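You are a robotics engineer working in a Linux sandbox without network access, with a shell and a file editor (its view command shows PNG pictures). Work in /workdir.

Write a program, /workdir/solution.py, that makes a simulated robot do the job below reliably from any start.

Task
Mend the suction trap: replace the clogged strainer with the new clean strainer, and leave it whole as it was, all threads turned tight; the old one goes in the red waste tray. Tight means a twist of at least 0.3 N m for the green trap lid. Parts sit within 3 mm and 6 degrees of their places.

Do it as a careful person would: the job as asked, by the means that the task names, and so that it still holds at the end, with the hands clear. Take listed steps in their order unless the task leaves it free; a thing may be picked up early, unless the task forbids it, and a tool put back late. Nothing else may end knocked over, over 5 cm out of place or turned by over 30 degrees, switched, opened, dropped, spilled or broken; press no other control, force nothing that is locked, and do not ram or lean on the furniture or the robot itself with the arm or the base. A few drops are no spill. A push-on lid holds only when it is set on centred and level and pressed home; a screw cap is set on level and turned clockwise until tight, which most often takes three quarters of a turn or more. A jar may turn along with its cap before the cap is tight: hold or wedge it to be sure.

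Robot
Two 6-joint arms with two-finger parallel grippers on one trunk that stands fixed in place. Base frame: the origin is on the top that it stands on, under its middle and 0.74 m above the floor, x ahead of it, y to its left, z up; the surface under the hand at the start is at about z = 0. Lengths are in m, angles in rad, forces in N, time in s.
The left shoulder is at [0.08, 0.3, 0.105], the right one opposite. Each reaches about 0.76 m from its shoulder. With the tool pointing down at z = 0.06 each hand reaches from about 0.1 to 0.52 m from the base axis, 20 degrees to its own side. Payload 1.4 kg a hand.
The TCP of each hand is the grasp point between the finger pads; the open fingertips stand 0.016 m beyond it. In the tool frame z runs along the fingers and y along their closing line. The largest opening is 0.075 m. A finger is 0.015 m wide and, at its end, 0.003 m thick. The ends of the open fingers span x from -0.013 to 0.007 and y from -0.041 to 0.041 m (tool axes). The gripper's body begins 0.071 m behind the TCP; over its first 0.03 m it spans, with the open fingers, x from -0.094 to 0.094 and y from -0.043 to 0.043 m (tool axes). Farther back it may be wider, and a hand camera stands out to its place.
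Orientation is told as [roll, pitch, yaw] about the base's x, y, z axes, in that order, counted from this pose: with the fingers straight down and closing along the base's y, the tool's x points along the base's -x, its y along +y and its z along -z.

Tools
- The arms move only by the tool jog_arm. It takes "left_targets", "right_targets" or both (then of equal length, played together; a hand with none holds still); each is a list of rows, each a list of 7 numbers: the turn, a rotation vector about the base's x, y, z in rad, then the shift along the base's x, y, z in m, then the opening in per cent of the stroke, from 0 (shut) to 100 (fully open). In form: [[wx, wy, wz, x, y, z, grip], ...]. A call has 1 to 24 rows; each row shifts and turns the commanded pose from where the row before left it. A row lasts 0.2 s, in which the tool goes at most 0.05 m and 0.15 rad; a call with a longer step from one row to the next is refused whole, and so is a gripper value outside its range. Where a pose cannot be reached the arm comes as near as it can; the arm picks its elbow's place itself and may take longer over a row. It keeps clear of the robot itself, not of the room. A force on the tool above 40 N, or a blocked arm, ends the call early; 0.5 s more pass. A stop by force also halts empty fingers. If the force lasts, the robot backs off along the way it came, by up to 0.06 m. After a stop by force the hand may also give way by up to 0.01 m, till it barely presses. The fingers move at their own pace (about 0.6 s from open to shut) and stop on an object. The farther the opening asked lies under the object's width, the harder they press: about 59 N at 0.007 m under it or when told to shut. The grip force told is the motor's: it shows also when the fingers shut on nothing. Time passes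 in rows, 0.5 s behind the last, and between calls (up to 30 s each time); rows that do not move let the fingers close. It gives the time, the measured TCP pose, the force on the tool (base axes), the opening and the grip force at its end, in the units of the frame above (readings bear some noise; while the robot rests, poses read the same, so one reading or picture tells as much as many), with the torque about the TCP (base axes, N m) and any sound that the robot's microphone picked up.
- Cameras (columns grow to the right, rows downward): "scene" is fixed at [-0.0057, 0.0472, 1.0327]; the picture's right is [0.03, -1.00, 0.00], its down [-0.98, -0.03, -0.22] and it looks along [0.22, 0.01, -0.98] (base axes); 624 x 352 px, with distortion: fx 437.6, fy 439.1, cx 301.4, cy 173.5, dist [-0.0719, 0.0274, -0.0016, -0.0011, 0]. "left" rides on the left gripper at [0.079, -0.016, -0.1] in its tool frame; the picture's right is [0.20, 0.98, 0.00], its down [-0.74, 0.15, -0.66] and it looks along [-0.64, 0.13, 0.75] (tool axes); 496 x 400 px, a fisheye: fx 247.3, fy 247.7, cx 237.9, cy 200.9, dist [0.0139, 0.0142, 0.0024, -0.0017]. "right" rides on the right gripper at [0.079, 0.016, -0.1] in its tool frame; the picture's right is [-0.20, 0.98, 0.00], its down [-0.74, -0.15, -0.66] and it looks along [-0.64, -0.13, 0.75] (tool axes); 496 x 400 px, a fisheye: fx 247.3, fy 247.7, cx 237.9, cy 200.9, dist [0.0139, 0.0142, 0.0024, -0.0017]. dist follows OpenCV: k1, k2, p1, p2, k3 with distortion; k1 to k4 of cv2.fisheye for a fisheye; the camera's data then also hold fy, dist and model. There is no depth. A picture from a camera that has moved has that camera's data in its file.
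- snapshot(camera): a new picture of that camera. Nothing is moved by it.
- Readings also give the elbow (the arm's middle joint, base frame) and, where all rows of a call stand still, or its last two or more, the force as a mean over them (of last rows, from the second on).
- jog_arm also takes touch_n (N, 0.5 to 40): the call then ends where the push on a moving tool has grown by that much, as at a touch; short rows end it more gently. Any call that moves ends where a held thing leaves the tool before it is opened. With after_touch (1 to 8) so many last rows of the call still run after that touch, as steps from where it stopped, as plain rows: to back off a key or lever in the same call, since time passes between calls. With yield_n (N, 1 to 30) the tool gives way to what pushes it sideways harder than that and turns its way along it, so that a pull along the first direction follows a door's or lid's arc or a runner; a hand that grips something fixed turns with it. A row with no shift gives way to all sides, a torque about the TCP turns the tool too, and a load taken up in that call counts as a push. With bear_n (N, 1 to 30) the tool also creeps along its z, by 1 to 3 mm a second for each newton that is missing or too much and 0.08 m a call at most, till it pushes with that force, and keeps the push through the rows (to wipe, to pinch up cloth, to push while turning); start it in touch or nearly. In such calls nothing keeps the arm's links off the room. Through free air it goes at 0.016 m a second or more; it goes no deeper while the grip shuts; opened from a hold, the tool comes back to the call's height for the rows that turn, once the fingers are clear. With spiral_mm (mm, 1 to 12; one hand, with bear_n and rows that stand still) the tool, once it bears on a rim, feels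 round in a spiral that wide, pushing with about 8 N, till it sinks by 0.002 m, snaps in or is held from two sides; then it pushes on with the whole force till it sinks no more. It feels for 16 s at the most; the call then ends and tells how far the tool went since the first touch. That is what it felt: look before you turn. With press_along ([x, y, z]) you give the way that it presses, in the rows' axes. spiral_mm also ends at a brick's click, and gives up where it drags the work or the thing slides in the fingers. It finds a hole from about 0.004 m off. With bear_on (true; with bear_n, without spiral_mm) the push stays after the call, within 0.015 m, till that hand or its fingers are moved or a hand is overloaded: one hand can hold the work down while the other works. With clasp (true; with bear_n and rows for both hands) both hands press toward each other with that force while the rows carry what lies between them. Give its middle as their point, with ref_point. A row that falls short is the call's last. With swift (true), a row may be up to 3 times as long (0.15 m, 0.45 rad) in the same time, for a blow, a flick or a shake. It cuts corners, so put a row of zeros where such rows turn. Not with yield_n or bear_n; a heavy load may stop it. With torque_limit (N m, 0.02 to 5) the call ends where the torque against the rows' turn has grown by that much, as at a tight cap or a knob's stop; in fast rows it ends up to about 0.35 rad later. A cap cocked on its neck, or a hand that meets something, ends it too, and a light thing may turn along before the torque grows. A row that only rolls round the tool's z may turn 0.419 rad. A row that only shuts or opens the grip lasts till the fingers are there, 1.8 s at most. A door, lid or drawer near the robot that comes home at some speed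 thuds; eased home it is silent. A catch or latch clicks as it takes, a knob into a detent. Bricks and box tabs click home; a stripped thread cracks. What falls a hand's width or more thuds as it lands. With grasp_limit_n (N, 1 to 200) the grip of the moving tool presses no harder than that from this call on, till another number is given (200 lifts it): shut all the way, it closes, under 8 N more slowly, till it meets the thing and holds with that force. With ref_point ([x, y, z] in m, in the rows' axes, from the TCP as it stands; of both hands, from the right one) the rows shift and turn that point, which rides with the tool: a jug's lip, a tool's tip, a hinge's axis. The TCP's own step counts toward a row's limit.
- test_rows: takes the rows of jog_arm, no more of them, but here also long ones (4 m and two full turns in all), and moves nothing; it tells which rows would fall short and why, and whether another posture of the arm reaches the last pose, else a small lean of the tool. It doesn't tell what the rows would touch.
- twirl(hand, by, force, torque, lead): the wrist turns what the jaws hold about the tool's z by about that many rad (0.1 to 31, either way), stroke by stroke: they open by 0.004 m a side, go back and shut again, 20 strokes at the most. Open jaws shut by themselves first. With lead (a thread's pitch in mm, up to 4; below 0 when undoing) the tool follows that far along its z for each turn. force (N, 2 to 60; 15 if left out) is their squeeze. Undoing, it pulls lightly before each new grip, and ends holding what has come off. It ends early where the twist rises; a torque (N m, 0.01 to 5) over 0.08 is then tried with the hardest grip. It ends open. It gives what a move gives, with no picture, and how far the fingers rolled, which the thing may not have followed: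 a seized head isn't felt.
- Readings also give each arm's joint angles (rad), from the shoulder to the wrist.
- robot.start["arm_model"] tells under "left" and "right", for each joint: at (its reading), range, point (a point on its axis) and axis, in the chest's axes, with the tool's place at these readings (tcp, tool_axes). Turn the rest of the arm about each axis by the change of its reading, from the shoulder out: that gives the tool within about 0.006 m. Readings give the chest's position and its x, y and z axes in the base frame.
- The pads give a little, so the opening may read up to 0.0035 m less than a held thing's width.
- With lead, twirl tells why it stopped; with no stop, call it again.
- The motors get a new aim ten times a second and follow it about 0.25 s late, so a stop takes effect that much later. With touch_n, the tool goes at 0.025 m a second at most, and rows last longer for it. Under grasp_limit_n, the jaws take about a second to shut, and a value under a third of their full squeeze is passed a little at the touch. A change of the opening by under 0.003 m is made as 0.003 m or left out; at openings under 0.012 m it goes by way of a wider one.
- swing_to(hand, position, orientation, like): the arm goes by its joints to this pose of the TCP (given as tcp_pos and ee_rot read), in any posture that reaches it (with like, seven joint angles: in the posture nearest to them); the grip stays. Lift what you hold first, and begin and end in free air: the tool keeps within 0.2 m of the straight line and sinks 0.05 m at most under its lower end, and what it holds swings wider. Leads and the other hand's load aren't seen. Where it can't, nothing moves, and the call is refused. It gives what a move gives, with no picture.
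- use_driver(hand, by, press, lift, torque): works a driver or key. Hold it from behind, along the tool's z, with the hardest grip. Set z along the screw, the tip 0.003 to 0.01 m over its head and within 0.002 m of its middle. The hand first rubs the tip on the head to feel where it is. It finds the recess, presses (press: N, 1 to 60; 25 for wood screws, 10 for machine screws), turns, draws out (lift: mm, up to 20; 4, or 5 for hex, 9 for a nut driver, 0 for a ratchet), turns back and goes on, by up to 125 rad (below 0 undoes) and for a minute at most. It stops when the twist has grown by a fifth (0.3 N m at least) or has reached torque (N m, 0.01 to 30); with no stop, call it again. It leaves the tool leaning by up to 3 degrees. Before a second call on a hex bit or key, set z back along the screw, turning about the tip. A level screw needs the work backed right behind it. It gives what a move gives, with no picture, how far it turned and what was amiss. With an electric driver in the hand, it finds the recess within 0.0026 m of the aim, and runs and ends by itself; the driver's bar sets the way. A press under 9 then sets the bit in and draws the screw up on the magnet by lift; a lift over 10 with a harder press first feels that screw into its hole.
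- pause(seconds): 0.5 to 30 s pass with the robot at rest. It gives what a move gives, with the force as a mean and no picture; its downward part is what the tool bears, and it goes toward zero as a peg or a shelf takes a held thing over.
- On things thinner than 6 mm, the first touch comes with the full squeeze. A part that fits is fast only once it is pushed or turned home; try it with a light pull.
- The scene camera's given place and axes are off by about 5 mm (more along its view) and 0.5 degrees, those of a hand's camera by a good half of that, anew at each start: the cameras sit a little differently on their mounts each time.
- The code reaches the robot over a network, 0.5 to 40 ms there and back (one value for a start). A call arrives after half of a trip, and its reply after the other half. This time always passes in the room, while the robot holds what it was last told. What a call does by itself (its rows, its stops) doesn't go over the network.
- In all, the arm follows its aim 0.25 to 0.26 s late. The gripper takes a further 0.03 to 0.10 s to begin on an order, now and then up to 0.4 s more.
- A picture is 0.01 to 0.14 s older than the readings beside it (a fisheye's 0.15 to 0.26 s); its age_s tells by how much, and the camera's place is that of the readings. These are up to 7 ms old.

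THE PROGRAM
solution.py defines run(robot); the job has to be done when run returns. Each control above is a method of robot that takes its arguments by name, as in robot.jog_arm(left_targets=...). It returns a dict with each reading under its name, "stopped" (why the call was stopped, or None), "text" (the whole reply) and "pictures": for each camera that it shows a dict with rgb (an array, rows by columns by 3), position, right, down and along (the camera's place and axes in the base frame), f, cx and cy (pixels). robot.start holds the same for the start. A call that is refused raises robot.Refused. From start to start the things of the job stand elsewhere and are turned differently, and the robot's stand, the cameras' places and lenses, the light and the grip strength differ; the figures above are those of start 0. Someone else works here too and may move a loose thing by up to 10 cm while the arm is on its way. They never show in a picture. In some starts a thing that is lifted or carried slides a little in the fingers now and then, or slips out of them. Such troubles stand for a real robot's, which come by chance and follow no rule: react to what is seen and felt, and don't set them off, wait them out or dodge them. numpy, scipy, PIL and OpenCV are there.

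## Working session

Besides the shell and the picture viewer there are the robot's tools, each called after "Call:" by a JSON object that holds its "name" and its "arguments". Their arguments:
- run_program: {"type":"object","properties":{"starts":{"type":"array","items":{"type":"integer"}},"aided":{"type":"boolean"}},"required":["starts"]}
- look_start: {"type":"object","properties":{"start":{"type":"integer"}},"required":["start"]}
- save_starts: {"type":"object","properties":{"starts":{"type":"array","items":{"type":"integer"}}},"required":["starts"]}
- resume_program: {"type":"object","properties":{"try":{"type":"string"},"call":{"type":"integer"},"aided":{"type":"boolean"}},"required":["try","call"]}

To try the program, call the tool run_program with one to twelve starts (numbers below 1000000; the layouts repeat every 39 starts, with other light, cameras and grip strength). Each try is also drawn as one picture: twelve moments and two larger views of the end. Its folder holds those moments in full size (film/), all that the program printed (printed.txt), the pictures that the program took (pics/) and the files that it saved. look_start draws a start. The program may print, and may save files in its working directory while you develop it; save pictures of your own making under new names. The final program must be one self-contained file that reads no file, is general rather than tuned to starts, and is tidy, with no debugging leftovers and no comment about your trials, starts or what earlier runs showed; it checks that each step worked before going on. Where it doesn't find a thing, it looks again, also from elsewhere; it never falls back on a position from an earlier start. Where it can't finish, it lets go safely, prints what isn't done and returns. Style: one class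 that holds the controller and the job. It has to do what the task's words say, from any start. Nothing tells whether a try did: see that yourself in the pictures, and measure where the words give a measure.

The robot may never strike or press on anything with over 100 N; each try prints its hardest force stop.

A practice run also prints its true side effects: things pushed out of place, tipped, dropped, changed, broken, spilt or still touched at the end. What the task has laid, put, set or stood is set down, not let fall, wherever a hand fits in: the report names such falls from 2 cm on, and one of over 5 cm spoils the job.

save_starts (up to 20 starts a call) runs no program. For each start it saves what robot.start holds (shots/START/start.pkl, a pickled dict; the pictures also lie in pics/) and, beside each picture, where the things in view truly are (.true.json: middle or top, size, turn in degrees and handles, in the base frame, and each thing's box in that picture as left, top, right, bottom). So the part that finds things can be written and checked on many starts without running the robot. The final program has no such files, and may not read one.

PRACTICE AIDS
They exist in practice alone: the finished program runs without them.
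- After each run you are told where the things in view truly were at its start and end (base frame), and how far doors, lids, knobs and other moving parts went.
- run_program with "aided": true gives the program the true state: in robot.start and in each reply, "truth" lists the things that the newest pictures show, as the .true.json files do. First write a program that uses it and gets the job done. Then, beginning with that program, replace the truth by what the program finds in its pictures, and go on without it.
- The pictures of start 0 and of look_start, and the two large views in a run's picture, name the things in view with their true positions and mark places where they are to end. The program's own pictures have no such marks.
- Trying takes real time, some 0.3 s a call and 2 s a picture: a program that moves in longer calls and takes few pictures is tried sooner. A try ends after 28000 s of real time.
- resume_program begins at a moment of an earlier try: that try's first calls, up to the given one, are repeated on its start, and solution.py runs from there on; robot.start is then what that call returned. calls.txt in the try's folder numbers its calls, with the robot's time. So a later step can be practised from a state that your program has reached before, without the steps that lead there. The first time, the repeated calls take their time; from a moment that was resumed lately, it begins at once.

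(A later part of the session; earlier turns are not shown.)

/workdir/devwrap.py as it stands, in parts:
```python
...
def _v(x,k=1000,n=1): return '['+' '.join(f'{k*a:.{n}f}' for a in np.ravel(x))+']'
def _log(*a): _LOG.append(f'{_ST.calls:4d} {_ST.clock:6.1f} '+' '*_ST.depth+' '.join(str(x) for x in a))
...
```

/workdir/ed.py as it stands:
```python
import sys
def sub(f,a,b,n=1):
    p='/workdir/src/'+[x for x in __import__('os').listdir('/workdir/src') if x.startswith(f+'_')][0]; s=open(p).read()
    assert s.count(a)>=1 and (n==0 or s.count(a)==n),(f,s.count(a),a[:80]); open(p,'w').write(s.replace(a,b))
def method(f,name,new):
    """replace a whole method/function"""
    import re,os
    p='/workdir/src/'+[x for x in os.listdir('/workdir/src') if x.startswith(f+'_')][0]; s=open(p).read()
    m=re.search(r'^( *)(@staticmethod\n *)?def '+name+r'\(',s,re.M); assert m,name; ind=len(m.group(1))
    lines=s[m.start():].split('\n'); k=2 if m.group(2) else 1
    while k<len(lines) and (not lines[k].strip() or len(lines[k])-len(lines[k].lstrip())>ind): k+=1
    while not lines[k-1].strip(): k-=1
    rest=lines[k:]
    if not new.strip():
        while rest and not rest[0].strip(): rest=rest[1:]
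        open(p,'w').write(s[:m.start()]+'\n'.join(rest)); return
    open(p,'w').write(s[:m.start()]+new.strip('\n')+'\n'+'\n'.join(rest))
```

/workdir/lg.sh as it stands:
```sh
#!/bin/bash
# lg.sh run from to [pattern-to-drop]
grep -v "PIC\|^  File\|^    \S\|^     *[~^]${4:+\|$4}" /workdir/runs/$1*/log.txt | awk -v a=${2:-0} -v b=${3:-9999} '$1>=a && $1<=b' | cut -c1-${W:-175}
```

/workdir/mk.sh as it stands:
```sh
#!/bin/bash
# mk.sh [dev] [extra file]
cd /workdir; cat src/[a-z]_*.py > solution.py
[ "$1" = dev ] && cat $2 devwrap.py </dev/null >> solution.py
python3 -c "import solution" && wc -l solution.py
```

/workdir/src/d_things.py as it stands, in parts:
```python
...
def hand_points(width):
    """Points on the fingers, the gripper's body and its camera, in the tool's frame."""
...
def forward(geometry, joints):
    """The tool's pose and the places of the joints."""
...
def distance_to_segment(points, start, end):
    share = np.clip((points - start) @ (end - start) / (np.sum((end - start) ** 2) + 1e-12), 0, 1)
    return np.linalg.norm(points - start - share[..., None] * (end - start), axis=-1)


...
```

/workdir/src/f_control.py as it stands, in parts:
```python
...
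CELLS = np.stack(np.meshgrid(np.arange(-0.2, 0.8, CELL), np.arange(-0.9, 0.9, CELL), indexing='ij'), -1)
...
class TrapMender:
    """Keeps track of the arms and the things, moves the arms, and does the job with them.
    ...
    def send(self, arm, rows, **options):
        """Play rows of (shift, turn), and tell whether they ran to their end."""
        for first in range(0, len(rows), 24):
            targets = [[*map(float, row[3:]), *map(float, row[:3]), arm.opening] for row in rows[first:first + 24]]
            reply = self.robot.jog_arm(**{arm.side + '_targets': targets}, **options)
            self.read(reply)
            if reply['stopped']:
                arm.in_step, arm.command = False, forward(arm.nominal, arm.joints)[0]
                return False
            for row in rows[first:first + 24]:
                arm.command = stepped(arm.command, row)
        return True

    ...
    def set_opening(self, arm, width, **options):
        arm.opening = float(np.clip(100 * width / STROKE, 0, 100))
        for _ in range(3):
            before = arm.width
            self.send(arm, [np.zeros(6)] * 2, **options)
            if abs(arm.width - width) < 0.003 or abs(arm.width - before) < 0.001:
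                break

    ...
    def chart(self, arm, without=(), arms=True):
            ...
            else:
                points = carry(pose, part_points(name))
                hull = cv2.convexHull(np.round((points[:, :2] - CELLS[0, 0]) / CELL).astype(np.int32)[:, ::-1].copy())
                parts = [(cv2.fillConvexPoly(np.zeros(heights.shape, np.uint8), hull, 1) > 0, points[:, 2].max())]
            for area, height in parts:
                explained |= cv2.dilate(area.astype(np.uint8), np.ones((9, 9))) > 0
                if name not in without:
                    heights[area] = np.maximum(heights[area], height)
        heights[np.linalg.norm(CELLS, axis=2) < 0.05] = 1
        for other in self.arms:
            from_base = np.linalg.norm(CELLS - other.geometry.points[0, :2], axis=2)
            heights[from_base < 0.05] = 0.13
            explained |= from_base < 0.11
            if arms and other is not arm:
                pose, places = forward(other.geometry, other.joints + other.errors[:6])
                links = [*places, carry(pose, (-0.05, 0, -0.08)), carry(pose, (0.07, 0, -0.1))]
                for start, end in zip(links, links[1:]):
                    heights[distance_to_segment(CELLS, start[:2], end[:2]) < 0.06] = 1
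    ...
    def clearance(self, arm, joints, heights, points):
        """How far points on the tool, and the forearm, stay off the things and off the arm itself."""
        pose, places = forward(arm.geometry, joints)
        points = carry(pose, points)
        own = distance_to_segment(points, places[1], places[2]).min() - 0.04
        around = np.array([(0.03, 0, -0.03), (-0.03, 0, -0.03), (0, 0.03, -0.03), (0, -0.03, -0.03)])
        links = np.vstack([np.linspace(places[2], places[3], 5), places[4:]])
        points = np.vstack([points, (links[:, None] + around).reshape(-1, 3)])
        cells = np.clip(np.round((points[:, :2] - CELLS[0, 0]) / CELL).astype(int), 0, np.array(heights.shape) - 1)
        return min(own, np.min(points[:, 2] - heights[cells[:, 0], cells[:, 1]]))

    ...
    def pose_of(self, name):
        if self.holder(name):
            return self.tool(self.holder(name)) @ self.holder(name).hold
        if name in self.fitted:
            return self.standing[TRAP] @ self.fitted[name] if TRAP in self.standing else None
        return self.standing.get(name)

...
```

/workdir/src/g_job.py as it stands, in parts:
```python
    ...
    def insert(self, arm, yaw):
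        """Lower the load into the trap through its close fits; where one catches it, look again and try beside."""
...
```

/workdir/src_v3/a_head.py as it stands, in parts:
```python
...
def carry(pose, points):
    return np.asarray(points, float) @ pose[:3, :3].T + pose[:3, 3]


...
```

```bash
cd /workdir && for d in runs/026_start* runs/024_start{0,1,3}; do echo "$(basename $d): $(grep 'follow' $d/log.txt | tail -12 | awk '{gsub(/\]/,"",$NF); printf "%s ", $NF}') | z $(grep 'see_fitted green' $d/log.txt | tail -1 | awk '{print $NF}')"; done; W=150 ./lg.sh 026_start32 195 212 'settle\|see_trap' | head -20; grep -n "leave\|travel" runs/026_start27/log.txt | sed 's/miss.*//' | grep -A1 leave | grep -v "^--" | cut -d: -f2- | cut -c1-70
```

```text
026_start12: 0.12 0.12 0.15 0.35 0.37 0.46 0.43 0.52 0.54 0.42 0.58 0.63  | z 85.1]
026_start26: 0.12 0.13 0.11 0.15 0.34 0.35 0.39 0.44 0.53 0.51 0.57 0.63  | z 85.5]
026_start27: 0.18 0.12 0.11 0.12 0.28 0.33 0.37 0.42 0.48 0.54 0.55 0.61  | z 85.2]
026_start32: 0.15 0.12 0.11 0.15 0.24 0.37 0.42 0.47 0.53 0.53 0.62 0.61  | z 85.7]
024_start0: 0.15 0.18 0.32 0.36 0.40 0.45 0.49 0.49 0.42 0.54 0.57 0.62  | z 85.7]
024_start1: 0.15 0.18 0.34 0.40 0.41 0.44 0.52 0.52 0.30 0.52 0.61 0.63  | z 85.4]
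024_start3: 0.11 0.12 0.09 0.27 0.41 0.44 0.49 0.50 0.55 0.57 0.59 0.59  | z 84.9]
 197  317.5     sink -8 above 1.1 xy [0.4 0.4] F[3 -2 1] M[0.09 0.06 0.00]
 198  319.0     sink -22 above -1.7 xy [0.5 -0.0] F[0 0 3] M[0.14 -0.01 0.03]
 199  320.3     sink -36 above 0.8 xy [0.8 -0.4] F[1 -4 3] M[0.08 0.00 0.04]
 200  321.9     sink -49 above 1.1 xy [-0.1 -1.3] F[-0 -0 3] M[0.06 0.04 -0.03]
 201  323.4     sink -63 above 2.0 xy [-0.7 -1.7] F[-1 -1 6] M[0.14 -0.09 0.07]
 202  324.5    sink -2 above 4.1 xy [-0.4 -1.6] F[-1 -4 6] M[0.21 -0.03 0.06]
 206  328.9   see_fitted clean strainer True 0.91/0.92/0.56 at [183 41 36] tilt 0.6 err [2.4 -4.0 0.7] ttilt 0 rel [-0.8 -1.5 0.7] in [-0.4 -0.5 36.2]
 207  328.9 see waste tray True 0.94/0.83/0.76 at [345 -164 -3] tilt 0.0 err [4.6 4.6 -3.4] ttilt 0 rel [1.4 7.1 -3.4]
 207  328.9 see clogged strainer True 0.66/0.54/1.00 at [343 -163 3] tilt 0.0 err [1.8 3.8 -1.2] ttilt 0 rel [-1.4 6.4 -1.2]
 207  328.9 see blue baffle False x at [217 233 -0] tilt 0.0 err [-1.6 -2.1 -0.1] ttilt 0 rel [-4.8 0.5 -0.1]
 207  328.9 see green lid True 0.95/0.91/0.46 at [317 141 -1] tilt 0.0 err [1.4 -1.6 -1.8] ttilt 0 rel [-1.8 1.0 -1.8]
 207  328.9 move blue baffle suction trap
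 207  328.9  plan_move left w 0.022 lean 12 rest 0 cost 0.30 suction trap [183 40 85]
 207  328.9  take blue baffle 
 210  337.0   travel left to [217 233 72] miss [-0.1 -0.5 3.3 -2.3 -20.4 -1.7] room [24.9 21.2 21.2]
 211  337.0   see blue baffle True x 0.95/0.79/1.00 (2) at [287 282 -0] tilt 0.0 err [0.4 -1.6 -0.1] ttilt 0 rel [-2.8 0.9 -0.1]
 211  337.0   !! take the blue baffle is elsewhere than planned
 211  337.0  !! move the blue baffle is elsewhere than planned
 211  337.0 recover 
 212  340.3 move blue baffle suction trap
  98  181.9  leave green lid 
  99  186.1   travel left to [316 205 90] 
 121  215.3  leave blue baffle 
 122  218.9   travel left to [194 67 74] 
 145  248.0  leave clogged strainer 
 146  253.2   travel left to [154 -74 124] 
 166  279.4  leave clean strainer 
 167  283.6   travel left to [350 21 181] 
 214  338.9  leave blue baffle 
 215  342.6   travel left to [350 21 154] 
 248  380.8  leave green lid 
 249  384.6   travel left to [348 22 178] 
```

```bash
cd /workdir && cat > dropper.py <<'EOF'

_play0=TrapMender.play
_DR=Record(rng=None,n=0)
def _dplay(m,arm,path,pace=1.0,free=True):
    import sys
    if _DR.rng is None: _DR.rng=np.random.default_rng(int(abs(m.arms[0].home.sum())*1e4)+SEED)
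    caller=[sys._getframe(k).f_code.co_name for k in (1,2)]
    if 'travel' in caller and arm.load and _DR.n<2 and _DR.rng.random()<0.4:
        _DR.n+=1; k=int(len(path)*_DR.rng.uniform(.25,.85))+1
        _play0(m,arm,path[:k],pace,free)
        _log('DROP',arm.load,_v(m.pose_of(arm.load)[:3,3],1000,0))
        m.set_opening(arm,arm.grasp+0.012); m.set_opening(arm,0)
        raise RuntimeError('dropped')
    return _play0(m,arm,path,pace,free)
TrapMender.play=_dplay
SEED=1
EOF
./mk.sh dev dropper.py
cat > story.sh <<'EOF'
#!/bin/bash
for d in /workdir/runs/$1*; do echo "== $(basename $d)"; grep "DROP\|see_astray\|plan_move\|!! take\|!! leave\|!! unscrew\|!! screw_on\|!! find\|TEXT\|REFUSED\|Error\|room \[[^]]*-[0-9][0-9]" $d/log.txt | sed 's/miss \[[^]]*\]//; s/ rel \[.*//; s/ err \[.*ttilt/ tt/; s/plan_move/P/; s/left //; s/[0-9.]*\/[0-9.]*\/[0-9.]* //g' | awk -v a=${2:-0} -v b=${3:-9999} '$1>=a && $1<=b {$2=""; k=$3 $4 $5 $6 $(NF-3); if($3=="P"&&p=="P"&&last==$(NF-3)){p="";next}; p=$3; last=$(NF-3); print}' | cut -c1-120; done
EOF
chmod +x story.sh
```

```text
1905 solution.py
```

Call:
{"name": "run_program", "arguments": {"starts": [6,14,21,29], "aided": true}}

```text
start 6: the program ran to its end; ended at 1139 s after 443 calls; force stops 0; side effects: sx old on the floor; sx old was dropped, not set down; picture: runs/027_start6/film.png
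truly, at the start (base frame, m): suction trap middle [0.201, 0.073, 0.049], turned -58.0 degrees; clean strainer middle [0.242, 0.267, 0.04], turned 81.0 degrees; green trap lid middle [0.201, 0.073, 0.107], turned -58.0 degrees; red waste tray top [0.201, -0.163, 0.004], turned -77.0 degrees; yellow probe middle [0.391, -0.382, 0.019], turned -90.0 degrees; green plugger middle [0.359, -0.382, 0.019], turned -90.0 degrees; blue mirror middle [0.327, -0.387, 0.019], turned -90.0 degrees; instrument rest middle [0.31, -0.368, 0.01], turned -90.0 degrees; black spatula middle [0.295, -0.386, 0.019], turned -90.0 degrees; purple burnisher middle [0.263, -0.382, 0.019], turned -90.0 degrees; red scaler middle [0.231, -0.382, 0.019], turned -90.0 degrees; leaflet middle [0.624, -0.28, 0.133], turned -90.0 degrees; leaflet middle [0.596, 0.172, 0.133], turned -95.0 degrees; red waste tray middle [0.201, -0.163, 0.014], turned -77.0 degrees; large cassette lid middle [0.437, -0.61, 0.125], turned to 112.0 degrees (shut 0.0, open 112.0); large steel cassette middle [0.31, -0.61, 0.018], turned -90.0 degrees
truly, at the end (base frame, m): suction trap middle [0.201, 0.073, 0.049], turned -58.0 degrees; clean strainer middle [0.242, 0.267, 0.04], turned 81.0 degrees; blue baffle middle [0.401, -0.042, 0.017], turned -42.0 degrees; green trap lid middle [0.339, 0.171, 0.022], turned -171.0 degrees; clogged strainer middle [-0.508, 0.157, -0.71], turned -165.0 degrees; red waste tray top [0.201, -0.163, 0.004], turned -77.0 degrees; red scaler middle [0.231, -0.382, 0.019], turned -90.0 degrees; purple burnisher middle [0.263, -0.382, 0.019], turned -90.0 degrees; black spatula middle [0.295, -0.386, 0.019], turned -90.0 degrees; blue mirror middle [0.327, -0.387, 0.019], turned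 -90.0 degrees; instrument rest middle [0.31, -0.368, 0.01], turned -90.0 degrees; large steel cassette middle [0.31, -0.61, 0.018], turned -90.0 degrees; green plugger middle [0.359, -0.382, 0.019], turned -90.0 degrees; yellow probe middle [0.391, -0.382, 0.019], turned -90.0 degrees; large cassette lid middle [0.437, -0.61, 0.125], turned to 112.0 degrees (shut 0.0, open 112.0); red waste tray middle [0.201, -0.163, 0.014], turned -77.0 degrees
truly, parts that move: large cassette lid turns from 0 (shut) to 112 (open) degrees: 112 at the start, 112 to 112 on the way, 112 at the end
Setback: dropped.
Setback: dropped.
Setback: the clogged strainer is not to be seen.
Setback: the clogged strainer is not to be seen.
Setback: the clogged strainer is not to be seen.
Setback: the clogged strainer is not to be seen.
Setback: the clogged strainer is not to be seen.
Setback: the clogged strainer is not to be seen.
Not done: the clogged strainer is not in its place in the waste tray.
Not done: the clean strainer is not in its place in the suction trap.
Not done: the blue baffle is not in its place in the suction trap.
Not done: the green lid is not in its place in the suction trap.
Not done: the lid is not turned tight on the mended trap.
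calls 443 pics 132 clock 1138.8 cpu 147

start 14: the program ran to its end; ended at 1283 s after 704 calls; force stops 0; side effects: none; picture: runs/027_start14/film.png
truly, at the start (base frame, m): suction trap middle [0.404, 0.321, 0.049], turned -70.0 degrees; clean strainer middle [0.366, 0.512, 0.04], turned 120.0 degrees; green trap lid middle [0.404, 0.321, 0.107], turned -70.0 degrees; large steel cassette middle [0.31, -0.36, 0.018], turned -90.0 degrees; large cassette lid middle [0.437, -0.36, 0.125], turned to 112.0 degrees (shut 0.0, open 112.0); blue mirror middle [0.327, -0.137, 0.019], turned -90.0 degrees; black spatula middle [0.295, -0.136, 0.019], turned -90.0 degrees; purple burnisher middle [0.263, -0.132, 0.019], turned -90.0 degrees; green plugger middle [0.359, -0.132, 0.019], turned -90.0 degrees; instrument rest middle [0.31, -0.118, 0.01], turned -90.0 degrees; red scaler middle [0.231, -0.132, 0.019], turned -90.0 degrees; yellow probe middle [0.391, -0.132, 0.019], turned -90.0 degrees; red waste tray middle [0.22, 0.09, 0.014], turned -95.0 degrees; leaflet middle [0.63, 0.428, 0.133], turned -94.0 degrees; leaflet middle [0.624, -0.03, 0.133], turned -90.0 degrees
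truly, at the end (base frame, m): suction trap middle [0.404, 0.321, 0.049], turned -70.0 degrees; blue baffle middle [0.406, 0.321, 0.102], turned -90.0 degrees; green trap lid middle [0.409, 0.113, 0.031], turned 36.0 degrees; clogged strainer middle [0.218, 0.091, 0.044], turned 66.0 degrees; red waste tray top [0.22, 0.09, 0.004], turned -95.0 degrees; large steel cassette middle [0.31, -0.36, 0.018], turned -90.0 degrees; large cassette lid middle [0.437, -0.36, 0.125], turned to 112.0 degrees (shut 0.0, open 112.0); purple burnisher middle [0.263, -0.132, 0.019], turned -90.0 degrees; red scaler middle [0.231, -0.132, 0.019], turned -90.0 degrees; blue mirror middle [0.327, -0.137, 0.019], turned -90.0 degrees; black spatula middle [0.295, -0.136, 0.019], turned -90.0 degrees; instrument rest middle [0.31, -0.118, 0.01], turned -90.0 degrees; green plugger middle [0.359, -0.132, 0.019], turned -90.0 degrees; yellow probe middle [0.391, -0.132, 0.019], turned -90.0 degrees; red waste tray middle [0.22, 0.09, 0.014], turned -95.0 degrees; leaflet middle [0.63, 0.428, 0.133], turned -94.0 degrees
truly, parts that move: large cassette lid turns from 0 (shut) to 112 (open) degrees: 112 at the start, 112 to 112 on the way, 112 at the end
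Setback: dropped.
Setback: dropped.
Setback: the clogged strainer is not where it should be.
Setback: the clogged strainer is not where it should be.
Setback: the clogged strainer is not where it should be.
Setback: the blue baffle is elsewhere than planned.
Setback: the green lid is not seen in the fingers.
Setback: the green lid is not seen in the fingers.
Setback: the green lid is not seen in the fingers.
Setback: the green lid is not seen in the fingers.
Setback: the green lid is not seen in the fingers.
Setback: the green lid is not seen in the fingers.
Setback: the green lid is not seen in the fingers.
Setback: the green lid is not seen in the fingers.
Setback: the green lid is not seen in the fingers.
Setback: the green lid is not seen in the fingers.
Setback: the green lid is not seen in the fingers.
Setback: the green lid is not seen in the fingers.
Setback: the green lid is not seen in the fingers.
Setback: the green lid is not seen in the fingers.
Setback: the green lid is not seen in the fingers.
Setback: the green lid is not seen in the fingers.
Setback: the green lid is not seen in the fingers.
Setback: the green lid is not seen in the fingers.
Setback: the fingers have missed the green lid.
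Setback: the green lid is elsewhere than planned.
Setback: the green lid is not seen in the fingers.
Setback: the green lid is not seen in the fingers.
Setback: the green lid is not seen in the fingers.
Setback: the green lid is not seen in the fingers.
Setback: the green lid is not seen in the fingers.
Setback: the green lid is not seen in the fingers.
Setback: the green lid is not seen in the fingers.
Not done: the green lid is not in its place in the suction trap.
Not done: the lid is not turned tight on the mended trap.
calls 704 pics 180 clock 1282.9 cpu 222

start 21: the program ran to its end; ended at 471 s after 217 calls; force stops 0; side effects: sx old was dropped, not set down; picture: runs/027_start21/film.png
truly, at the start (base frame, m): suction trap middle [0.341, 0.086, 0.049], turned -94.0 degrees; clean strainer middle [0.289, 0.234, 0.04], turned -13.0 degrees; green trap lid middle [0.341, 0.086, 0.107], turned -94.0 degrees; red waste tray top [0.26, -0.175, 0.004], turned -102.0 degrees; yellow probe middle [0.391, -0.382, 0.019], turned -90.0 degrees; green plugger middle [0.359, -0.382, 0.019], turned -90.0 degrees; blue mirror middle [0.327, -0.387, 0.019], turned -90.0 degrees; instrument rest middle [0.31, -0.368, 0.01], turned -90.0 degrees; black spatula middle [0.295, -0.386, 0.019], turned -90.0 degrees; purple burnisher middle [0.263, -0.382, 0.019], turned -90.0 degrees; red scaler middle [0.231, -0.382, 0.019], turned -90.0 degrees; red waste tray middle [0.26, -0.175, 0.014], turned -102.0 degrees; leaflet middle [0.624, -0.28, 0.133], turned -90.0 degrees; leaflet middle [0.631, 0.169, 0.133], turned -88.0 degrees; large cassette lid middle [0.437, -0.61, 0.125], turned to 112.0 degrees (shut 0.0, open 112.0); large steel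 cassette middle [0.31, -0.61, 0.018], turned -90.0 degrees
truly, at the end (base frame, m): suction trap middle [0.341, 0.086, 0.049], turned -94.0 degrees; clean strainer middle [0.289, 0.234, 0.04], turned -13.0 degrees; blue baffle middle [0.19, 0.115, 0.017], turned -113.0 degrees; green trap lid middle [0.085, 0.042, 0.022], turned 156.0 degrees; clogged strainer middle [0.365, -0.078, 0.03], turned -178.0 degrees; red waste tray top [0.259, -0.179, 0.004], turned -105.0 degrees; purple burnisher middle [0.263, -0.382, 0.019], turned -90.0 degrees; red scaler middle [0.231, -0.382, 0.019], turned -90.0 degrees; black spatula middle [0.295, -0.386, 0.019], turned -90.0 degrees; blue mirror middle [0.327, -0.387, 0.019], turned -90.0 degrees; instrument rest middle [0.31, -0.368, 0.01], turned -90.0 degrees; green plugger middle [0.359, -0.382, 0.019], turned -90.0 degrees; yellow probe middle [0.391, -0.382, 0.019], turned -90.0 degrees; red waste tray middle [0.259, -0.179, 0.014], turned -105.0 degrees; large steel cassette middle [0.31, -0.61, 0.018], turned -90.0 degrees; large cassette lid middle [0.437, -0.61, 0.125], turned to 112.0 degrees (shut 0.0, open 112.0)
truly, parts that move: large cassette lid turns from 0 (shut) to 112 (open) degrees: 112 at the start, 112 to 112 on the way, 112 at the end
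Setback: dropped.
Setback: dropped.
Setback: the clogged strainer is elsewhere than planned.
Setback: the clogged strainer is not where it should be.
Setback: the clogged strainer is not where it should be.
Setback: the clogged strainer is elsewhere than planned.
Setback: the clogged strainer is not where it should be.
Setback: the clogged strainer is not where it should be.
Setback: the clogged strainer is elsewhere than planned.
Not done: the clogged strainer is not in its place in the waste tray.
Not done: the clean strainer is not in its place in the suction trap.
Not done: the blue baffle is not in its place in the suction trap.
Not done: the green lid is not in its place in the suction trap.
Not done: the lid is not turned tight on the mended trap.
calls 217 pics 48 clock 471.2 cpu 72

start 29: the program ran to its end; ended at 978 s after 530 calls; force stops 0; side effects: none; picture: runs/027_start29/film.png
truly, at the start (base frame, m): suction trap middle [0.332, 0.041, 0.049], turned -78.0 degrees; clean strainer middle [0.224, 0.212, 0.04], turned 67.0 degrees; green trap lid middle [0.332, 0.041, 0.107], turned -78.0 degrees; red waste tray top [0.304, -0.167, 0.004], turned -90.0 degrees; yellow probe middle [0.391, -0.382, 0.019], turned -90.0 degrees; green plugger middle [0.359, -0.382, 0.019], turned -90.0 degrees; blue mirror middle [0.327, -0.387, 0.019], turned -90.0 degrees; instrument rest middle [0.31, -0.368, 0.01], turned -90.0 degrees; black spatula middle [0.295, -0.386, 0.019], turned -90.0 degrees; purple burnisher middle [0.263, -0.382, 0.019], turned -90.0 degrees; red waste tray middle [0.304, -0.167, 0.014], turned -90.0 degrees; red scaler middle [0.231, -0.382, 0.019], turned -90.0 degrees; leaflet middle [0.624, -0.28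, 0.133], turned -90.0 degrees; leaflet middle [0.596, 0.163, 0.133], turned -88.0 degrees; large cassette lid middle [0.437, -0.61, 0.125], turned to 112.0 degrees (shut 0.0, open 112.0); large steel cassette middle [0.31, -0.61, 0.018], turned -90.0 degrees
truly, at the end (base frame, m): suction trap middle [0.332, 0.041, 0.049], turned -78.0 degrees; clean strainer middle [0.089, 0.127, 0.03], turned -79.0 degrees; blue baffle middle [0.158, -0.024, 0.017], turned -76.0 degrees; green trap lid middle [0.403, 0.23, 0.022], turned 167.0 degrees; clogged strainer middle [0.306, -0.17, 0.044], turned -96.0 degrees; red waste tray top [0.304, -0.167, 0.004], turned -90.0 degrees; red scaler middle [0.231, -0.382, 0.019], turned -90.0 degrees; purple burnisher middle [0.263, -0.382, 0.019], turned -90.0 degrees; black spatula middle [0.295, -0.386, 0.019], turned -90.0 degrees; blue mirror middle [0.327, -0.387, 0.019], turned -90.0 degrees; instrument rest middle [0.31, -0.368, 0.01], turned -90.0 degrees; green plugger middle [0.359, -0.382, 0.019], turned -90.0 degrees; large steel cassette middle [0.31, -0.61, 0.018], turned -90.0 degrees; yellow probe middle [0.391, -0.382, 0.019], turned -90.0 degrees; large cassette lid middle [0.437, -0.61, 0.125], turned to 112.0 degrees (shut 0.0, open 112.0); red waste tray middle [0.304, -0.167, 0.014], turned -90.0 degrees
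truly, parts that move: large cassette lid turns from 0 (shut) to 112 (open) degrees: 112 at the start, 112 to 112 on the way, 112 at the end
Setback: dropped.
Setback: dropped.
Setback: the fingers have missed the clean strainer.
Setback: the fingers have missed the clean strainer.
Setback: the fingers have missed the clean strainer.
Setback: the fingers have missed the clean strainer.
Setback: the fingers have missed the clean strainer.
Setback: the clean strainer is not where it should be.
Setback: the clean strainer is not where it should be.
Setback: the fingers have missed the clean strainer.
Not done: the clean strainer is not in its place in the suction trap.
Not done: the blue baffle is not in its place in the suction trap.
Not done: the green lid is not in its place in the suction trap.
Not done: the lid is not turned tight on the mended trap.
calls 530 pics 76 clock 978.2 cpu 77
```

```bash
cd /workdir && ./story.sh 027 | head -120
```

```text
== 027_start14
77  P w 0.044 lean 12 rest 0 cost 0.99 table [445 140 0]
93  DROP green lid [440 267 160]
95  !! leave dropped
98  see_astray green lid True at [472 185 43] tilt 179.9 tt 180
98  P w 0.022 lean 12 rest 0 cost 0.93 table [260 275 0]
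122  P w 0.014 lean 18 rest 0 cost 0.31 waste tray [227 87 4]
134  DROP clogged strainer [286 138 85]
136  !! leave dropped
140  see_astray clogged strainer False -
145  see_astray clogged strainer False -
147  see_astray clogged strainer False -
149  see_astray clogged strainer False -
151  see_astray clogged strainer True at [336 210 53] tilt 130.1 tt 91
151  P right w 0.06 lean 100 rest 26 cost 13.88 table [375 95 0]
159  !! take the clogged strainer is not where it should be
164  see_astray clogged strainer False -
170  see_astray clogged strainer True at [344 195 30] tilt 90.0 tt 91
170  P right w 0.014 lean 90 rest 26 cost 6.33 table [375 95 0]
180  !! take the clogged strainer is not where it should be
185  see_astray clogged strainer False -
191  see_astray clogged strainer True at [346 194 30] tilt 90.0 tt 90
191  P right w 0.014 lean 90 rest 26 cost 7.00 table [375 95 0]
200  !! take the clogged strainer is not where it should be
205  see_astray clogged strainer False -
211  see_astray clogged strainer True at [348 195 28] tilt 90.0 tt 90
211  P w 0.014 lean 90 rest 26 cost 7.05 table [400 40 0]
238  see_astray clogged strainer True at [397 67 -0] tilt 0.0 tt 0
238  P w 0.014 lean 12 rest 0 cost 0.21 waste tray [227 87 4]
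259  P w 0.014 lean 18 rest 0 cost 0.31 suction trap [407 318 35]
294  P w 0.022 lean 12 rest 0 cost 0.21 suction trap [407 324 85]
297  !! take the blue baffle is elsewhere than planned
298  P w 0.022 lean 12 rest 0 cost 0.39 suction trap [407 324 85]
327  P w 0.006 lean -132 rest 132 cost 10.43 table [425 100 0]
352  see_astray green lid True at [431 87 45] tilt 131.8 tt 131
352  P w 0.006 lean -132 rest 132 cost 11.19 table [430 85 0]
379  see_astray green lid True at [396 102 43] tilt 131.8 tt 131
379  P w 0.006 lean -132 rest 132 cost 10.91 table [410 95 0]
409  see_astray green lid True at [402 83 46] tilt 131.8 tt 131
409  P w 0.006 lean -132 rest 132 cost 11.18 table [410 85 0]
432  see_astray green lid True at [387 112 44] tilt 131.8 tt 131
432  P w 0.006 lean -132 rest 132 cost 10.84 table [410 95 0]
449  !! take the green lid is not seen in the fingers
450  P w 0.006 lean -132 rest 132 cost 9.18 table [410 95 0]
452  !! leave the green lid is not seen in the fingers
453  P w 0.006 lean -132 rest 132 cost 9.17 table [410 80 0]
455  !! leave the green lid is not seen in the fingers
456  P w 0.006 lean -132 rest 132 cost 9.17 table [410 70 0]
458  !! leave the green lid is not seen in the fingers
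459  P w 0.006 lean -132 rest 132 cost 9.29 table [430 105 0]
461  !! leave the green lid is not seen in the fingers
462  P w 0.006 lean -132 rest 132 cost 9.32 table [430 90 0]
472  see_astray green lid True at [417 82 47] tilt 131.8 tt 131
472  P w 0.006 lean -132 rest 132 cost 10.83 table [415 80 0]
495  see_astray green lid True at [410 66 44] tilt 131.8 tt 132
495  P w 0.006 lean -132 rest 132 cost 11.00 table [410 65 0]
512  !! take the green lid is not seen in the fingers
513  P w 0.006 lean -132 rest 132 cost 9.17 table [410 65 0]
515  !! leave the green lid is not seen in the fingers
516  P w 0.006 lean -132 rest 132 cost 9.22 table [410 100 0]
518  !! leave the green lid is not seen in the fingers
519  P w 0.006 lean -132 rest 132 cost 9.13 table [410 85 0]
521  !! leave the green lid is not seen in the fingers
522  P w 0.006 lean -132 rest 132 cost 9.17 table [410 75 0]
524  !! leave the green lid is not seen in the fingers
525  P w 0.006 lean -132 rest 132 cost 9.20 table [410 60 0]
527  !! leave the green lid is not seen in the fingers
528  P w 0.006 lean -132 rest 132 cost 9.22 table [410 100 0]
540  see_astray green lid True at [413 86 43] tilt 131.8 tt 132
540  P w 0.006 lean -132 rest 132 cost 11.22 table [415 85 0]
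557  !! take the green lid is not seen in the fingers
558  P w 0.006 lean -132 rest 132 cost 9.17 table [410 85 0]
560  !! leave the green lid is not seen in the fingers
561  P w 0.006 lean -132 rest 132 cost 9.17 table [410 70 0]
563  !! leave the green lid is not seen in the fingers
564  P w 0.006 lean -132 rest 132 cost 9.34 table [410 55 0]
566  !! leave the green lid is not seen in the fingers
567  P w 0.006 lean -132 rest 132 cost 9.24 table [410 100 0]
569  !! leave the green lid is not seen in the fingers
570  P w 0.006 lean -132 rest 132 cost 9.13 table [410 90 0]
572  !! leave the green lid is not seen in the fingers
573  P w 0.006 lean -132 rest 132 cost 9.17 table [410 75 0]
583  see_astray green lid True at [407 62 46] tilt 131.8 tt 132
583  P w 0.006 lean -132 rest 132 cost 11.34 table [410 60 0]
600  !! take the green lid is not seen in the fingers
601  P w 0.006 lean -132 rest 132 cost 9.23 table [410 60 0]
611  see_astray green lid True at [409 46 44] tilt 131.8 tt 131
611  P w 0.006 lean -132 rest 132 cost 11.43 table [410 100 0]
637  see_astray green lid True at [408 86 44] tilt 131.8 tt 131
637  P w 0.006 lean -132 rest 132 cost 10.86 table [410 85 0]
650  !! take the fingers have missed the green lid
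652  P w 0.006 lean -132 rest 132 cost 11.21 table [410 85 0]
655  !! take the green lid is elsewhere than planned
656  P w 0.006 lean -132 rest 132 cost 11.29 table [410 95 0]
673  !! take the green lid is not seen in the fingers
674  P w 0.006 lean -132 rest 132 cost 9.16 table [410 95 0]
677  !! leave the green lid is not seen in the fingers
678  P w 0.006 lean -132 rest 132 cost 9.16 table [420 100 0]
680  !! leave the green lid is not seen in the fingers
681  P w 0.006 lean -132 rest 132 cost 9.17 table [430 105 0]
683  !! leave the green lid is not seen in the fingers
684  P w 0.006 lean -132 rest 132 cost 9.19 table [430 105 0]
686  !! leave the green lid is not seen in the fingers
687  P w 0.006 lean -132 rest 132 cost 9.19 table [430 105 0]
689  !! leave the green lid is not seen in the fingers
690  P w 0.006 lean -132 rest 132 cost 9.19 table [430 105 0]
692  !! leave the green lid is not seen in the fingers
== 027_start21
85  P w 0.044 lean 12 rest 0 cost 0.92 table [180 120 0]
99  DROP green lid [274 110 160]
101  !! leave dropped
104  see_astray green lid True at [89 39 1] tilt 0.0 tt 0
104  P w 0.022 lean 12 rest 0 cost 0.89 table [195 110 0]
125  P w 0.014 lean 30 rest 0 cost 0.52 waste tray [270 -182 4]
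140  DROP clogged strainer [342 -24 110]
141  TEXT None ['heard: thud']
142  !! leave dropped
145  see_astray clogged strainer False -
151  see_astray clogged strainer False -
153  see_astray clogged strainer False -
```

```bash
cd /workdir && ./story.sh 027_start29 | sed -n '2,40p' | cut -c1-90 | grep -v "see_astray.*False"; n=$(grep -m1 "!! take the fingers have missed" runs/027_start29/log.txt | awk '{print $1}'); W=150 ./lg.sh 027_start29 $((n-17)) $n | cut -c12- | sed 's/ rel \[.*//'; grep "PIC" runs/027_start29/log.txt | awk -v n=$n '$1<=n{print $1}' | tail -3
```

```text
99  P w 0.044 lean 18 rest 0 cost 1.12 table [405 230 0]
125  P w 0.022 lean 12 rest 0 cost 0.88 table [195 -40 0]
138  DROP blue baffle [273 32 154]
140  !! leave dropped
143  see_astray blue baffle True at [157 -24 0] tilt 0.0 tt 0
143  P w 0.014 lean 36 rest 0 cost 0.71 waste tray [305 -167 4]
166  P w 0.014 lean 18 rest 0 cost 0.42 suction trap [334 39 35]
179  DROP clean strainer [289 80 132]
181  !! leave dropped
184  see_astray clean strainer True at [109 -13 35] tilt 90.0 tt 90
184  P w 0.06 lean -70 rest 17 cost 11.65 table [140 115 0]
195  TEXT None ["hand out of reach, approached as far as the arm can: row 1 (row 1: the ar
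196  TEXT None ["hand out of reach, approached as far as the arm can: row 1 (row 1: the ar
197  TEXT None ["hand out of reach, approached as far as the arm can: row 2 (row 2: the ar
203  P w 0.06 lean -74 rest 17 cost 1.39 table [140 115 0]
206  TEXT None ["hand out of reach, approached as far as the arm can: row 6 (row 6: the ar
206  travel to [136 116 102] room [21.2 -60.0 50.0]
208  TEXT None ["hand out of reach, approached as far as the arm can: row 1 (row 1: the ar
209  TEXT None ["hand out of reach, approached as far as the arm can: row 9 (row 9: the ar
211  TEXT None ['heard: thud']
213  TEXT None ['hand out of reach, approached as far as the arm can: row 2 (row 2: joint 
215  TEXT None ['hand out of reach, approached as far as the arm can: row 1 (row 1: joint 
218  TEXT None ['hand out of reach, approached as far as the arm can: row 3 (row 3: joint 
219  TEXT None ['hand out of reach, approached as far as the arm can: row 9 (row 9: joint 
220  TEXT None ['hand out of reach, approached as far as the arm can: row 2 (row 2: joint 
223  TEXT None ['hand out of reach, approached as far as the arm can: row 7 (row 7: joint 
224  TEXT None ['hand out of reach, approached as far as the arm can: row 6 (row 6: joint 
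225  see_astray clean strainer True at [128 132 27] tilt 90.0 tt 90
225  P w 0.014 lean 75 rest 9 cost 2.35 table [145 125 0]
227  TEXT None ['hand out of reach, approached as far as the arm can: row 4 (row 4: joint 
229  TEXT None ['hand out of reach, approached as far as the arm can: row 1 (row 1: joint 
231  TEXT None ['hand out of reach, approached as far as the arm can: row 1 (row 1: joint 
233  TEXT None ['hand out of reach, approached as far as the arm can: row 1 (row 1: joint 
235  TEXT None ['hand out of reach, approached as far as the arm can: row 1 (row 1: joint 
237  TEXT None ['hand out of reach, approached as far as the arm can: row 1 (row 1: joint 
240  TEXT None ['hand out of reach, approached as far as the arm can: row 1 (row 1: joint 
242  TEXT None ['hand out of reach, approached as far as the arm can: row 1 (row 1: joint 
244  TEXT None ['hand out of reach, approached as far as the arm can: row 1 (row 1: joint 
   TEXT None ['left hand out of reach, approached as far as the arm can: row 1 (row 1: joint 6 at its end (1 is at the shoulder); short by 
   TEXT None ['left hand out of reach, approached as far as the arm can: row 1 (row 1: joint 6 at its end (1 is at the shoulder); short by 
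   settle [-123.4 10.0 -182.9 -34.4 418.9 434.8]
   TEXT None ['left hand out of reach, approached as far as the arm can: row 1 (row 1: joint 6 at its end (1 is at the shoulder); short by 
   see clean strainer True 0.96/0.95/0.61 at [130 131 25] tilt 90.0 err [1.6 -2.3 -5.2] ttilt 90
   TEXT None ['left hand out of reach, approached as far as the arm can: row 2 (row 2: joint 6 at its end (1 is at the shoulder); short by 
   TEXT None ['left hand out of reach, approached as far as the arm can: row 1 (row 1: joint 6 at its end (1 is at the shoulder); short by 
   TEXT None ['left hand out of reach, approached as far as the arm can: row 2 (row 2: joint 6 at its end (1 is at the shoulder); short by 
   TEXT None ['left hand out of reach, approached as far as the arm can: row 1 (row 1: joint 6 at its end (1 is at the shoulder); short by 
   TEXT None ['left hand out of reach, approached as far as the arm can: row 2 (row 2: joint 6 at its end (1 is at the shoulder); short by 
   settle [-106.6 6.1 -208.1 -34.6 403.2 406.5]
   !! take the fingers have missed the clean strainer
  !! move the fingers have missed the clean strainer
 recover 
228
239
252
```

```bash
cd /workdir && grep "TEXT" runs/027_start29/log.txt | sed -n '1p;3p;4,8p' | cut -c1-260; W=130 ./lg.sh 027_start29 185 224 'TEXT\|see_trap\|see ' | cut -c1-130| sed 's/ rel \[.*//'; python3 - <<'EOF'
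import pickle,glob,os,numpy as np,sys
sys.path.insert(0,'/workdir')
for c in sorted(int(os.path.basename(x)[:-4]) for x in glob.glob('/workdir/runs/027_start29/st/*.pkl')):
    if 183<c<230:
        a=pickle.load(open(f'/workdir/runs/027_start29/st/{c}.pkl','rb'))['arms'][0]; print(c,a.joints.round(2))
print(a.geometry.limits.T)
EOF
sed -n 195,197p runs/027_start29/calls.txt | cut -c1-300
```

```text
 195  326.9   TEXT None ["left hand out of reach, approached as far as the arm can: row 1 (row 1: the arm would meet the robot's body; short by 0.008 m and 0.035 rad)"]
 197  328.6   TEXT None ["left hand out of reach, approached as far as the arm can: row 2 (row 2: the arm would meet the robot's body; short by 0.004 m and 0.017 rad)"]
 206  350.4   TEXT None ["left hand out of reach, approached as far as the arm can: row 6 (row 6: the arm would meet the robot's body; short by 0.003 m and 0.017 rad)"]
 208  351.3   TEXT None ["left hand out of reach, approached as far as the arm can: row 1 (row 1: the arm would meet the robot's body; short by 0.008 m and 0.052 rad)"]
 209  353.7   TEXT None ["left hand out of reach, approached as far as the arm can: row 9 (row 9: the arm would meet the robot's body; short by 0.004 m and 0.0 rad)"]
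 211  356.2   TEXT None ['heard: thud']
 213  358.1   TEXT None ['left hand out of reach, approached as far as the arm can: row 2 (row 2: joint 6 at its end (1 is at the shoulder); short by 0.011 m and 0.017 rad)']
 187  318.4   travel left to [135 78 104] miss [-0.5 -1.7 2.5 -5.0 7.1 -4.1] room [83.4 42.0 42.0]
 190  322.4   settle [-0.7 -0.1 0.7 -2.4 0.3 -2.5]
 192  323.9   settle [0.3 -0.1 -0.9 1.6 1.9 3.3]
 199  331.7   settle [-6.4 -11.4 -9.1 -42.6 -19.0 -43.6]
 201  334.4   squeeze 0.0585 F[1 1 5] M[0.12 -0.01 0.02] 22.1
 203  336.3   see_load True 0.97/0.96/0.96 at [121 -17 75] tilt 89.6 err [1.0 -1.8 0.9] ttilt 89
 203  336.3  plan_move left w 0.06 lean -74 rest 17 cost 1.39 table [140 115 0]
 203  336.3  leave clean strainer 
 206  350.4   travel left to [136 116 102] miss [-21.2 -11.6 -8.0 41.2 -37.8 18.7] room [21.2 -60.0 50.0]
 207  350.4   see_load True 0.94/0.97/0.96 at [149 126 67] tilt 19.3 err [-2.7 -4.9 5.5] ttilt 19
 209  353.7   sink -4 above 59.3 xy [25.9 12.3] F[2 1 1] M[0.07 -0.07 -0.09]
 214  358.1 find_astray clean strainer
 216  362.2  travel left to [152 155 170] miss [-69.6 -0.1 -71.6 -779.9 668.5 1806.6] room [92.5 30.8 37.6]
 217  362.2  see_astray clean strainer False  -
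 217  362.2  withdraw left
 220  368.0   travel left to [251 408 190] miss [14.4 189.8 -43.7 -1363.0 -286.3 2435.9] room [105.2 49.6 60.3]
 220  368.0  withdraw right
 221  372.0   travel right to [197 -472 190] miss [-0.8 1.5 2.8 -11.1 -2.7 14.2] room [60.9 26.7 60.4]
 224  376.2  travel left to [93 156 170] miss [-82.2 36.0 -68.7 -452.7 640.0 1553.9] room [96.1 20.6 27.7]
184 [ 0.76  0.15  1.45  1.43  1.57 -0.  ]
188 [ 0.72 -0.16  2.23  0.95  0.78 -0.17]
191 [ 0.91 -0.09  2.34  0.6   0.81  0.07]
194 [ 1.02 -0.04  2.4   0.4   0.87  0.26]
203 [ 1.   -0.11  2.28  0.6   0.88  0.26]
207 [ 1.93 -0.22  2.53  1.13  2.5  -1.14]
214 [ 1.35 -0.82  2.26  1.15  2.34 -2.  ]
217 [ 1.44 -0.58  2.09  1.36  2.32 -1.62]
222 [ 1.28 -0.47  2.07  1.52  2.41 -1.02]
225 [ 1.64 -0.41  1.9   1.52  2.18 -1.38]
228 [ 1.54 -0.65  2.03  1.31  2.16 -2.02]
[[-2.58309 -1.53589  0.03491 -1.53589  0.03491 -2.05949]
 [ 3.01942  2.05949  3.05433  1.53589  3.10669  2.05949]]
195 326.9 s jog_arm
196 327.7 s jog_arm
197 328.6 s jog_arm
```

```bash
cd /workdir && cat > t34.py <<'EOF'
from replay import *
def rep(run,c):
    a=pickle.load(open(f'/workdir/runs/{run}/st/{c}.pkl','rb'))['arms'][0]
    p,pl=forward(a.nominal,a.joints); h=carry(p,hand_points(a.width))
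    k=np.hypot(*h[:,:2].T).argmin()
    print(run,c,'tcp',(1000*p[:3,3]).round(),'elbow',(1000*pl[2]).round(),'hinge',(1000*pl[3]).round(),'wrist',(1000*pl[4]).round(),'hand-min',(1000*h[k]).round(),'own %.0f'%(1000*distance_to_segment(h,pl[1],pl[2]).min()))
for c in (191,194,203,207): rep('027_start29',c)
out=[]
for f in glob.glob('/workdir/runs/026_start*/st/*.pkl')+glob.glob('/workdir/runs/025_start12/st/*.pkl'):
    a=pickle.load(open(f,'rb'))['arms'][0]; g=getattr(a,'nominal',a.geometry); p,pl=forward(g,a.joints); h=carry(p,hand_points(a.width))
    out.append((np.hypot(*h[:,:2].T).min(),np.hypot(*pl[3:,:2].T).min(),distance_to_segment(h,pl[1],pl[2]).min(),a.joints[2]))
out=np.array(out); print(out.min(0),out.max(0))
EOF
python3 t34.py; grep -l "out of reach" runs/02[3-7]*/log.txt; cat shots/29/pics/000_scene.json | head -c 300
```

```text
027_start29 191 tcp [114.  41.  62.] elbow [ 58. 302. 368.] hinge [198. 123. 259.] wrist [234.  76. 200.] hand-min [77. 22. 77.] own 97
027_start29 194 tcp [97. 20. 42.] elbow [ 65. 292. 369.] hinge [178. 108. 238.] wrist [212.  53. 184.] hand-min [61. -1. 56.] own 113
027_start29 203 tcp [103.  22.  81.] elbow [ 55. 308. 367.] hinge [183. 110. 279.] wrist [218.  57. 224.] hand-min [73.  3. 90.] own 107
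027_start29 207 tcp [163. 128. 111.] elbow [ 73. 334. 363.] hinge [ -5. 128. 240.] wrist [-11. 114. 158.] hand-min [14. 94. 99.] own 91
[0.0709 0.1095 0.07   0.923 ] [0.397  0.532  0.2542 2.377 ]
runs/027_start29/log.txt
{"position": [-0.0832, -0.4269, 0.8738], "right": [0.8677, -0.4971, 0.0], "down": [-0.3842, -0.6705, -0.6347], "along": [0.3155, 0.5507, -0.7728], "f": 449.8, "cx": 301.4, "cy": 173.5, "fy": 451.4, "dist": [-0.0719, 0.0274, -0.0016, -0.0011, 0], "model": "radial", "age_s": 0.066}
```

```bash
cd /workdir && python3 -c "
import cv2,numpy as np,glob
f=sorted(glob.glob('runs/027_start29/film/*.png')); print(len(f),f[:12])
im=cv2.imread(f[4]); print(im.shape); cv2.imwrite('viz/a.png',cv2.resize(im,(800,450)))"
```

```text
12 ['runs/027_start29/film/00_0s.png', 'runs/027_start29/film/01_23s.png', 'runs/027_start29/film/02_78s.png', 'runs/027_start29/film/03_122s.png', 'runs/027_start29/film/04_176s.png', 'runs/027_start29/film/05_253s.png', 'runs/027_start29/film/06_350s.png', 'runs/027_start29/film/07_518s.png', 'runs/027_start29/film/08_608s.png', 'runs/027_start29/film/09_716s.png', 'runs/027_start29/film/10_846s.png', 'runs/027_start29/film/11_978s.png']
(400, 640, 3)
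```

View /workdir/viz/a.png

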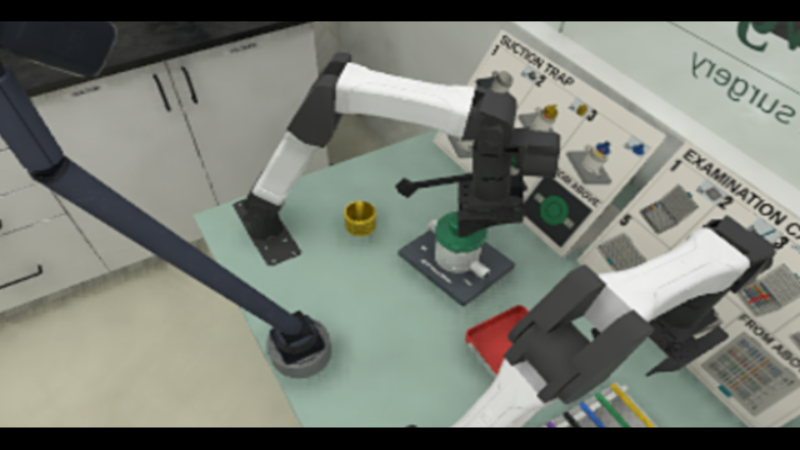

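```bash
cd /workdir && cat > /tmp/p.py <<'EOF'
import sys; sys.path.insert(0,'/workdir')
from ed import *
sub('f','''            if reply['stopped']:
''','''            if reply['stopped'] or 'out of reach' in reply['text']:
''')
sub('f','''        heights[np.linalg.norm(CELLS, axis=2) < 0.05] = 1
''','')
sub('f','''        """How far points on the tool, and the forearm, stay off the things and off the arm itself."""''',
'''        """How far points on the tool, and the forearm, stay off the things, the arm itself and the robot's post."""''')
sub('f','''        return min(own, np.min(points[:, 2] - heights[cells[:, 0], cells[:, 1]]))''',
'''        return min(own, np.hypot(*points[:, :2].T).min() - 0.07, np.min(points[:, 2] - heights[tuple(cells.T)]))''')
EOF
python3 /tmp/p.py; ./story.sh 027_start21 142 | cut -c1-90; grep "see clogged\|see_astray" runs/027_start21/log.txt | awk '$1>141' | cut -c1-130 | sed 's/ rel \[.*//' | awk '{$2="";print}' | grep -v see_astray | head -24; grep -n "def draw" -A12 dev.py | head -30
```

```text
== 027_start21
142  !! leave dropped
145  see_astray clogged strainer False -
151  see_astray clogged strainer False -
153  see_astray clogged strainer False -
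156  see_astray clogged strainer False -
158  see_astray clogged strainer True at [348 -17 52] tilt 130.1 tt 90
158  P right w 0.06 lean -100 rest 26 cost 12.00 table [395 -80 0]
163  !! take the clogged strainer is elsewhere than planned
164  P right w 0.014 lean 60 rest 0 cost 3.16 table [440 -105 0]
174  !! take the clogged strainer is not where it should be
178  see_astray clogged strainer True at [271 201 55] tilt 138.2 tt 90
178  P w 0.06 lean -100 rest 26 cost 11.43 table [400 325 0]
184  !! take the clogged strainer is not where it should be
187  see_astray clogged strainer True at [346 -28 53] tilt 130.1 tt 90
187  P right w 0.014 lean 90 rest 26 cost 9.32 table [440 -105 0]
192  !! take the clogged strainer is elsewhere than planned
193  P right w 0.014 lean 75 rest 9 cost 3.36 table [440 -105 0]
198  !! take the clogged strainer is not where it should be
202  see_astray clogged strainer True at [271 211 50] tilt 139.9 tt 90
202  P w 0.06 lean -100 rest 90 cost 15.36 table [420 290 0]
206  travel to [259 297 100] room [60.0 -26.9 -13.1]
207  !! take the clogged strainer is not where it should be
210  see_astray clogged strainer True at [349 -32 52] tilt 130.1 tt 90
210  P right w 0.014 lean 90 rest 26 cost 9.64 table [440 -110 0]
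214  !! take the clogged strainer is elsewhere than planned
145  see clogged strainer False x (35) -
151  see clogged strainer False x (25) -
153  see clogged strainer False x (10) -
156  see clogged strainer False x 0.48/0.58/1.00 (60) -
158  see clogged strainer True x 0.63/0.62/0.73 (35) at [348 -17 52] tilt 130.1 err [5.7 41.8 -3.9] ttilt 90
163  see clogged strainer True x 0.71/0.77/1.00 (26) at [366 -31 28] tilt 90.0 err [2.5 7.0 -1.6] ttilt 90
169  see clogged strainer True x 0.66/0.60/1.00 (26) at [360 -33 28] tilt 90.0 err [-3.2 5.5 -1.5] ttilt 90
171  see clogged strainer True 0.66/0.61/1.00 0.67/0.61/1.00 (26) at [359 -32 29] tilt 90.0 err [-3.3 6.5 -0.8] ttilt 90
174  see clogged strainer False x 0.56/0.63/1.00 (26) at [359 -32 29] tilt 90.0 err [-3.3 6.5 -0.8] ttilt 90
178  see clogged strainer True 0.67/0.94/0.98 0.72/0.54/1.00 (85) at [271 201 55] tilt 138.2 err [-93.0 305.7 -4.9] ttilt
184  see clogged strainer False x at [271 201 55] tilt 138.2 err [-93.0 305.7 -4.9] ttilt 90
187  see clogged strainer True x 0.59/0.57/1.00 (35) at [346 -28 53] tilt 130.1 err [-1.6 25.5 -2.2] ttilt 90
192  see clogged strainer True x 0.68/0.58/1.00 (26) at [359 -35 28] tilt 90.0 err [-4.0 3.9 -1.8] ttilt 90
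196  see clogged strainer True 0.58/0.54/1.00 0.58/0.55/1.00 (26) at [357 -32 29] tilt 90.0 err [-4.8 6.7 -1.1] ttilt 90
198  see clogged strainer False x 0.57/0.59/1.00 (26) at [357 -32 29] tilt 90.0 err [-4.8 6.7 -1.1] ttilt 90
202  see clogged strainer True 0.70/0.96/0.92 0.76/0.55/1.00 (85) at [271 211 50] tilt 139.9 err [-94.4 314.1 -10.3] ttilt
207  see clogged strainer False x at [271 211 50] tilt 139.9 err [-94.4 314.1 -10.3] ttilt 90
210  see clogged strainer True 0.46/0.64/0.70 0.69/0.59/1.00 (35) at [349 -32 52] tilt 130.1 err [2.0 21.6 -3.2] ttilt 90
214  see clogged strainer True x 0.66/0.59/1.00 (26) at [357 -36 28] tilt 90.0 err [-5.2 3.0 -1.5] ttilt 90
18:def draw(view,fits,S=3):
19-    im=cv2.resize(np.clip(view.rgb,0,255).astype(np.uint8)[...,::-1],None,fx=S,fy=S,interpolation=cv2.INTER_CUBIC)
20-    for f in fits:
21-        e=f.edges
22-        if e is None: continue
23-        px=project(view,carry(f.pose,e.own))
24-        for p,w,m,c in zip(px,e.weights,e.miss,e.crease):
25-            col=((255,255,0) if c else (255,0,255)) if w>.03 else (0,0,255)
26-            cv2.circle(im,tuple(((p+.5)*S*4-2).round().astype(int)),5,col,-1,cv2.LINE_AA,2)
27-    return im
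28-def sheet(ims,cols=3,S=520,out='/workdir/viz/m.png'):
29-    ims=[cv2.resize(i,(S,int(S*i.shape[0]/i.shape[1])),interpolation=cv2.INTER_AREA) for i in ims]
30-    H=max(i.shape[0] for i in ims); ims=[cv2.copyMakeBorder(i,0,H-i.shape[0],0,0,0) for i in ims]
```

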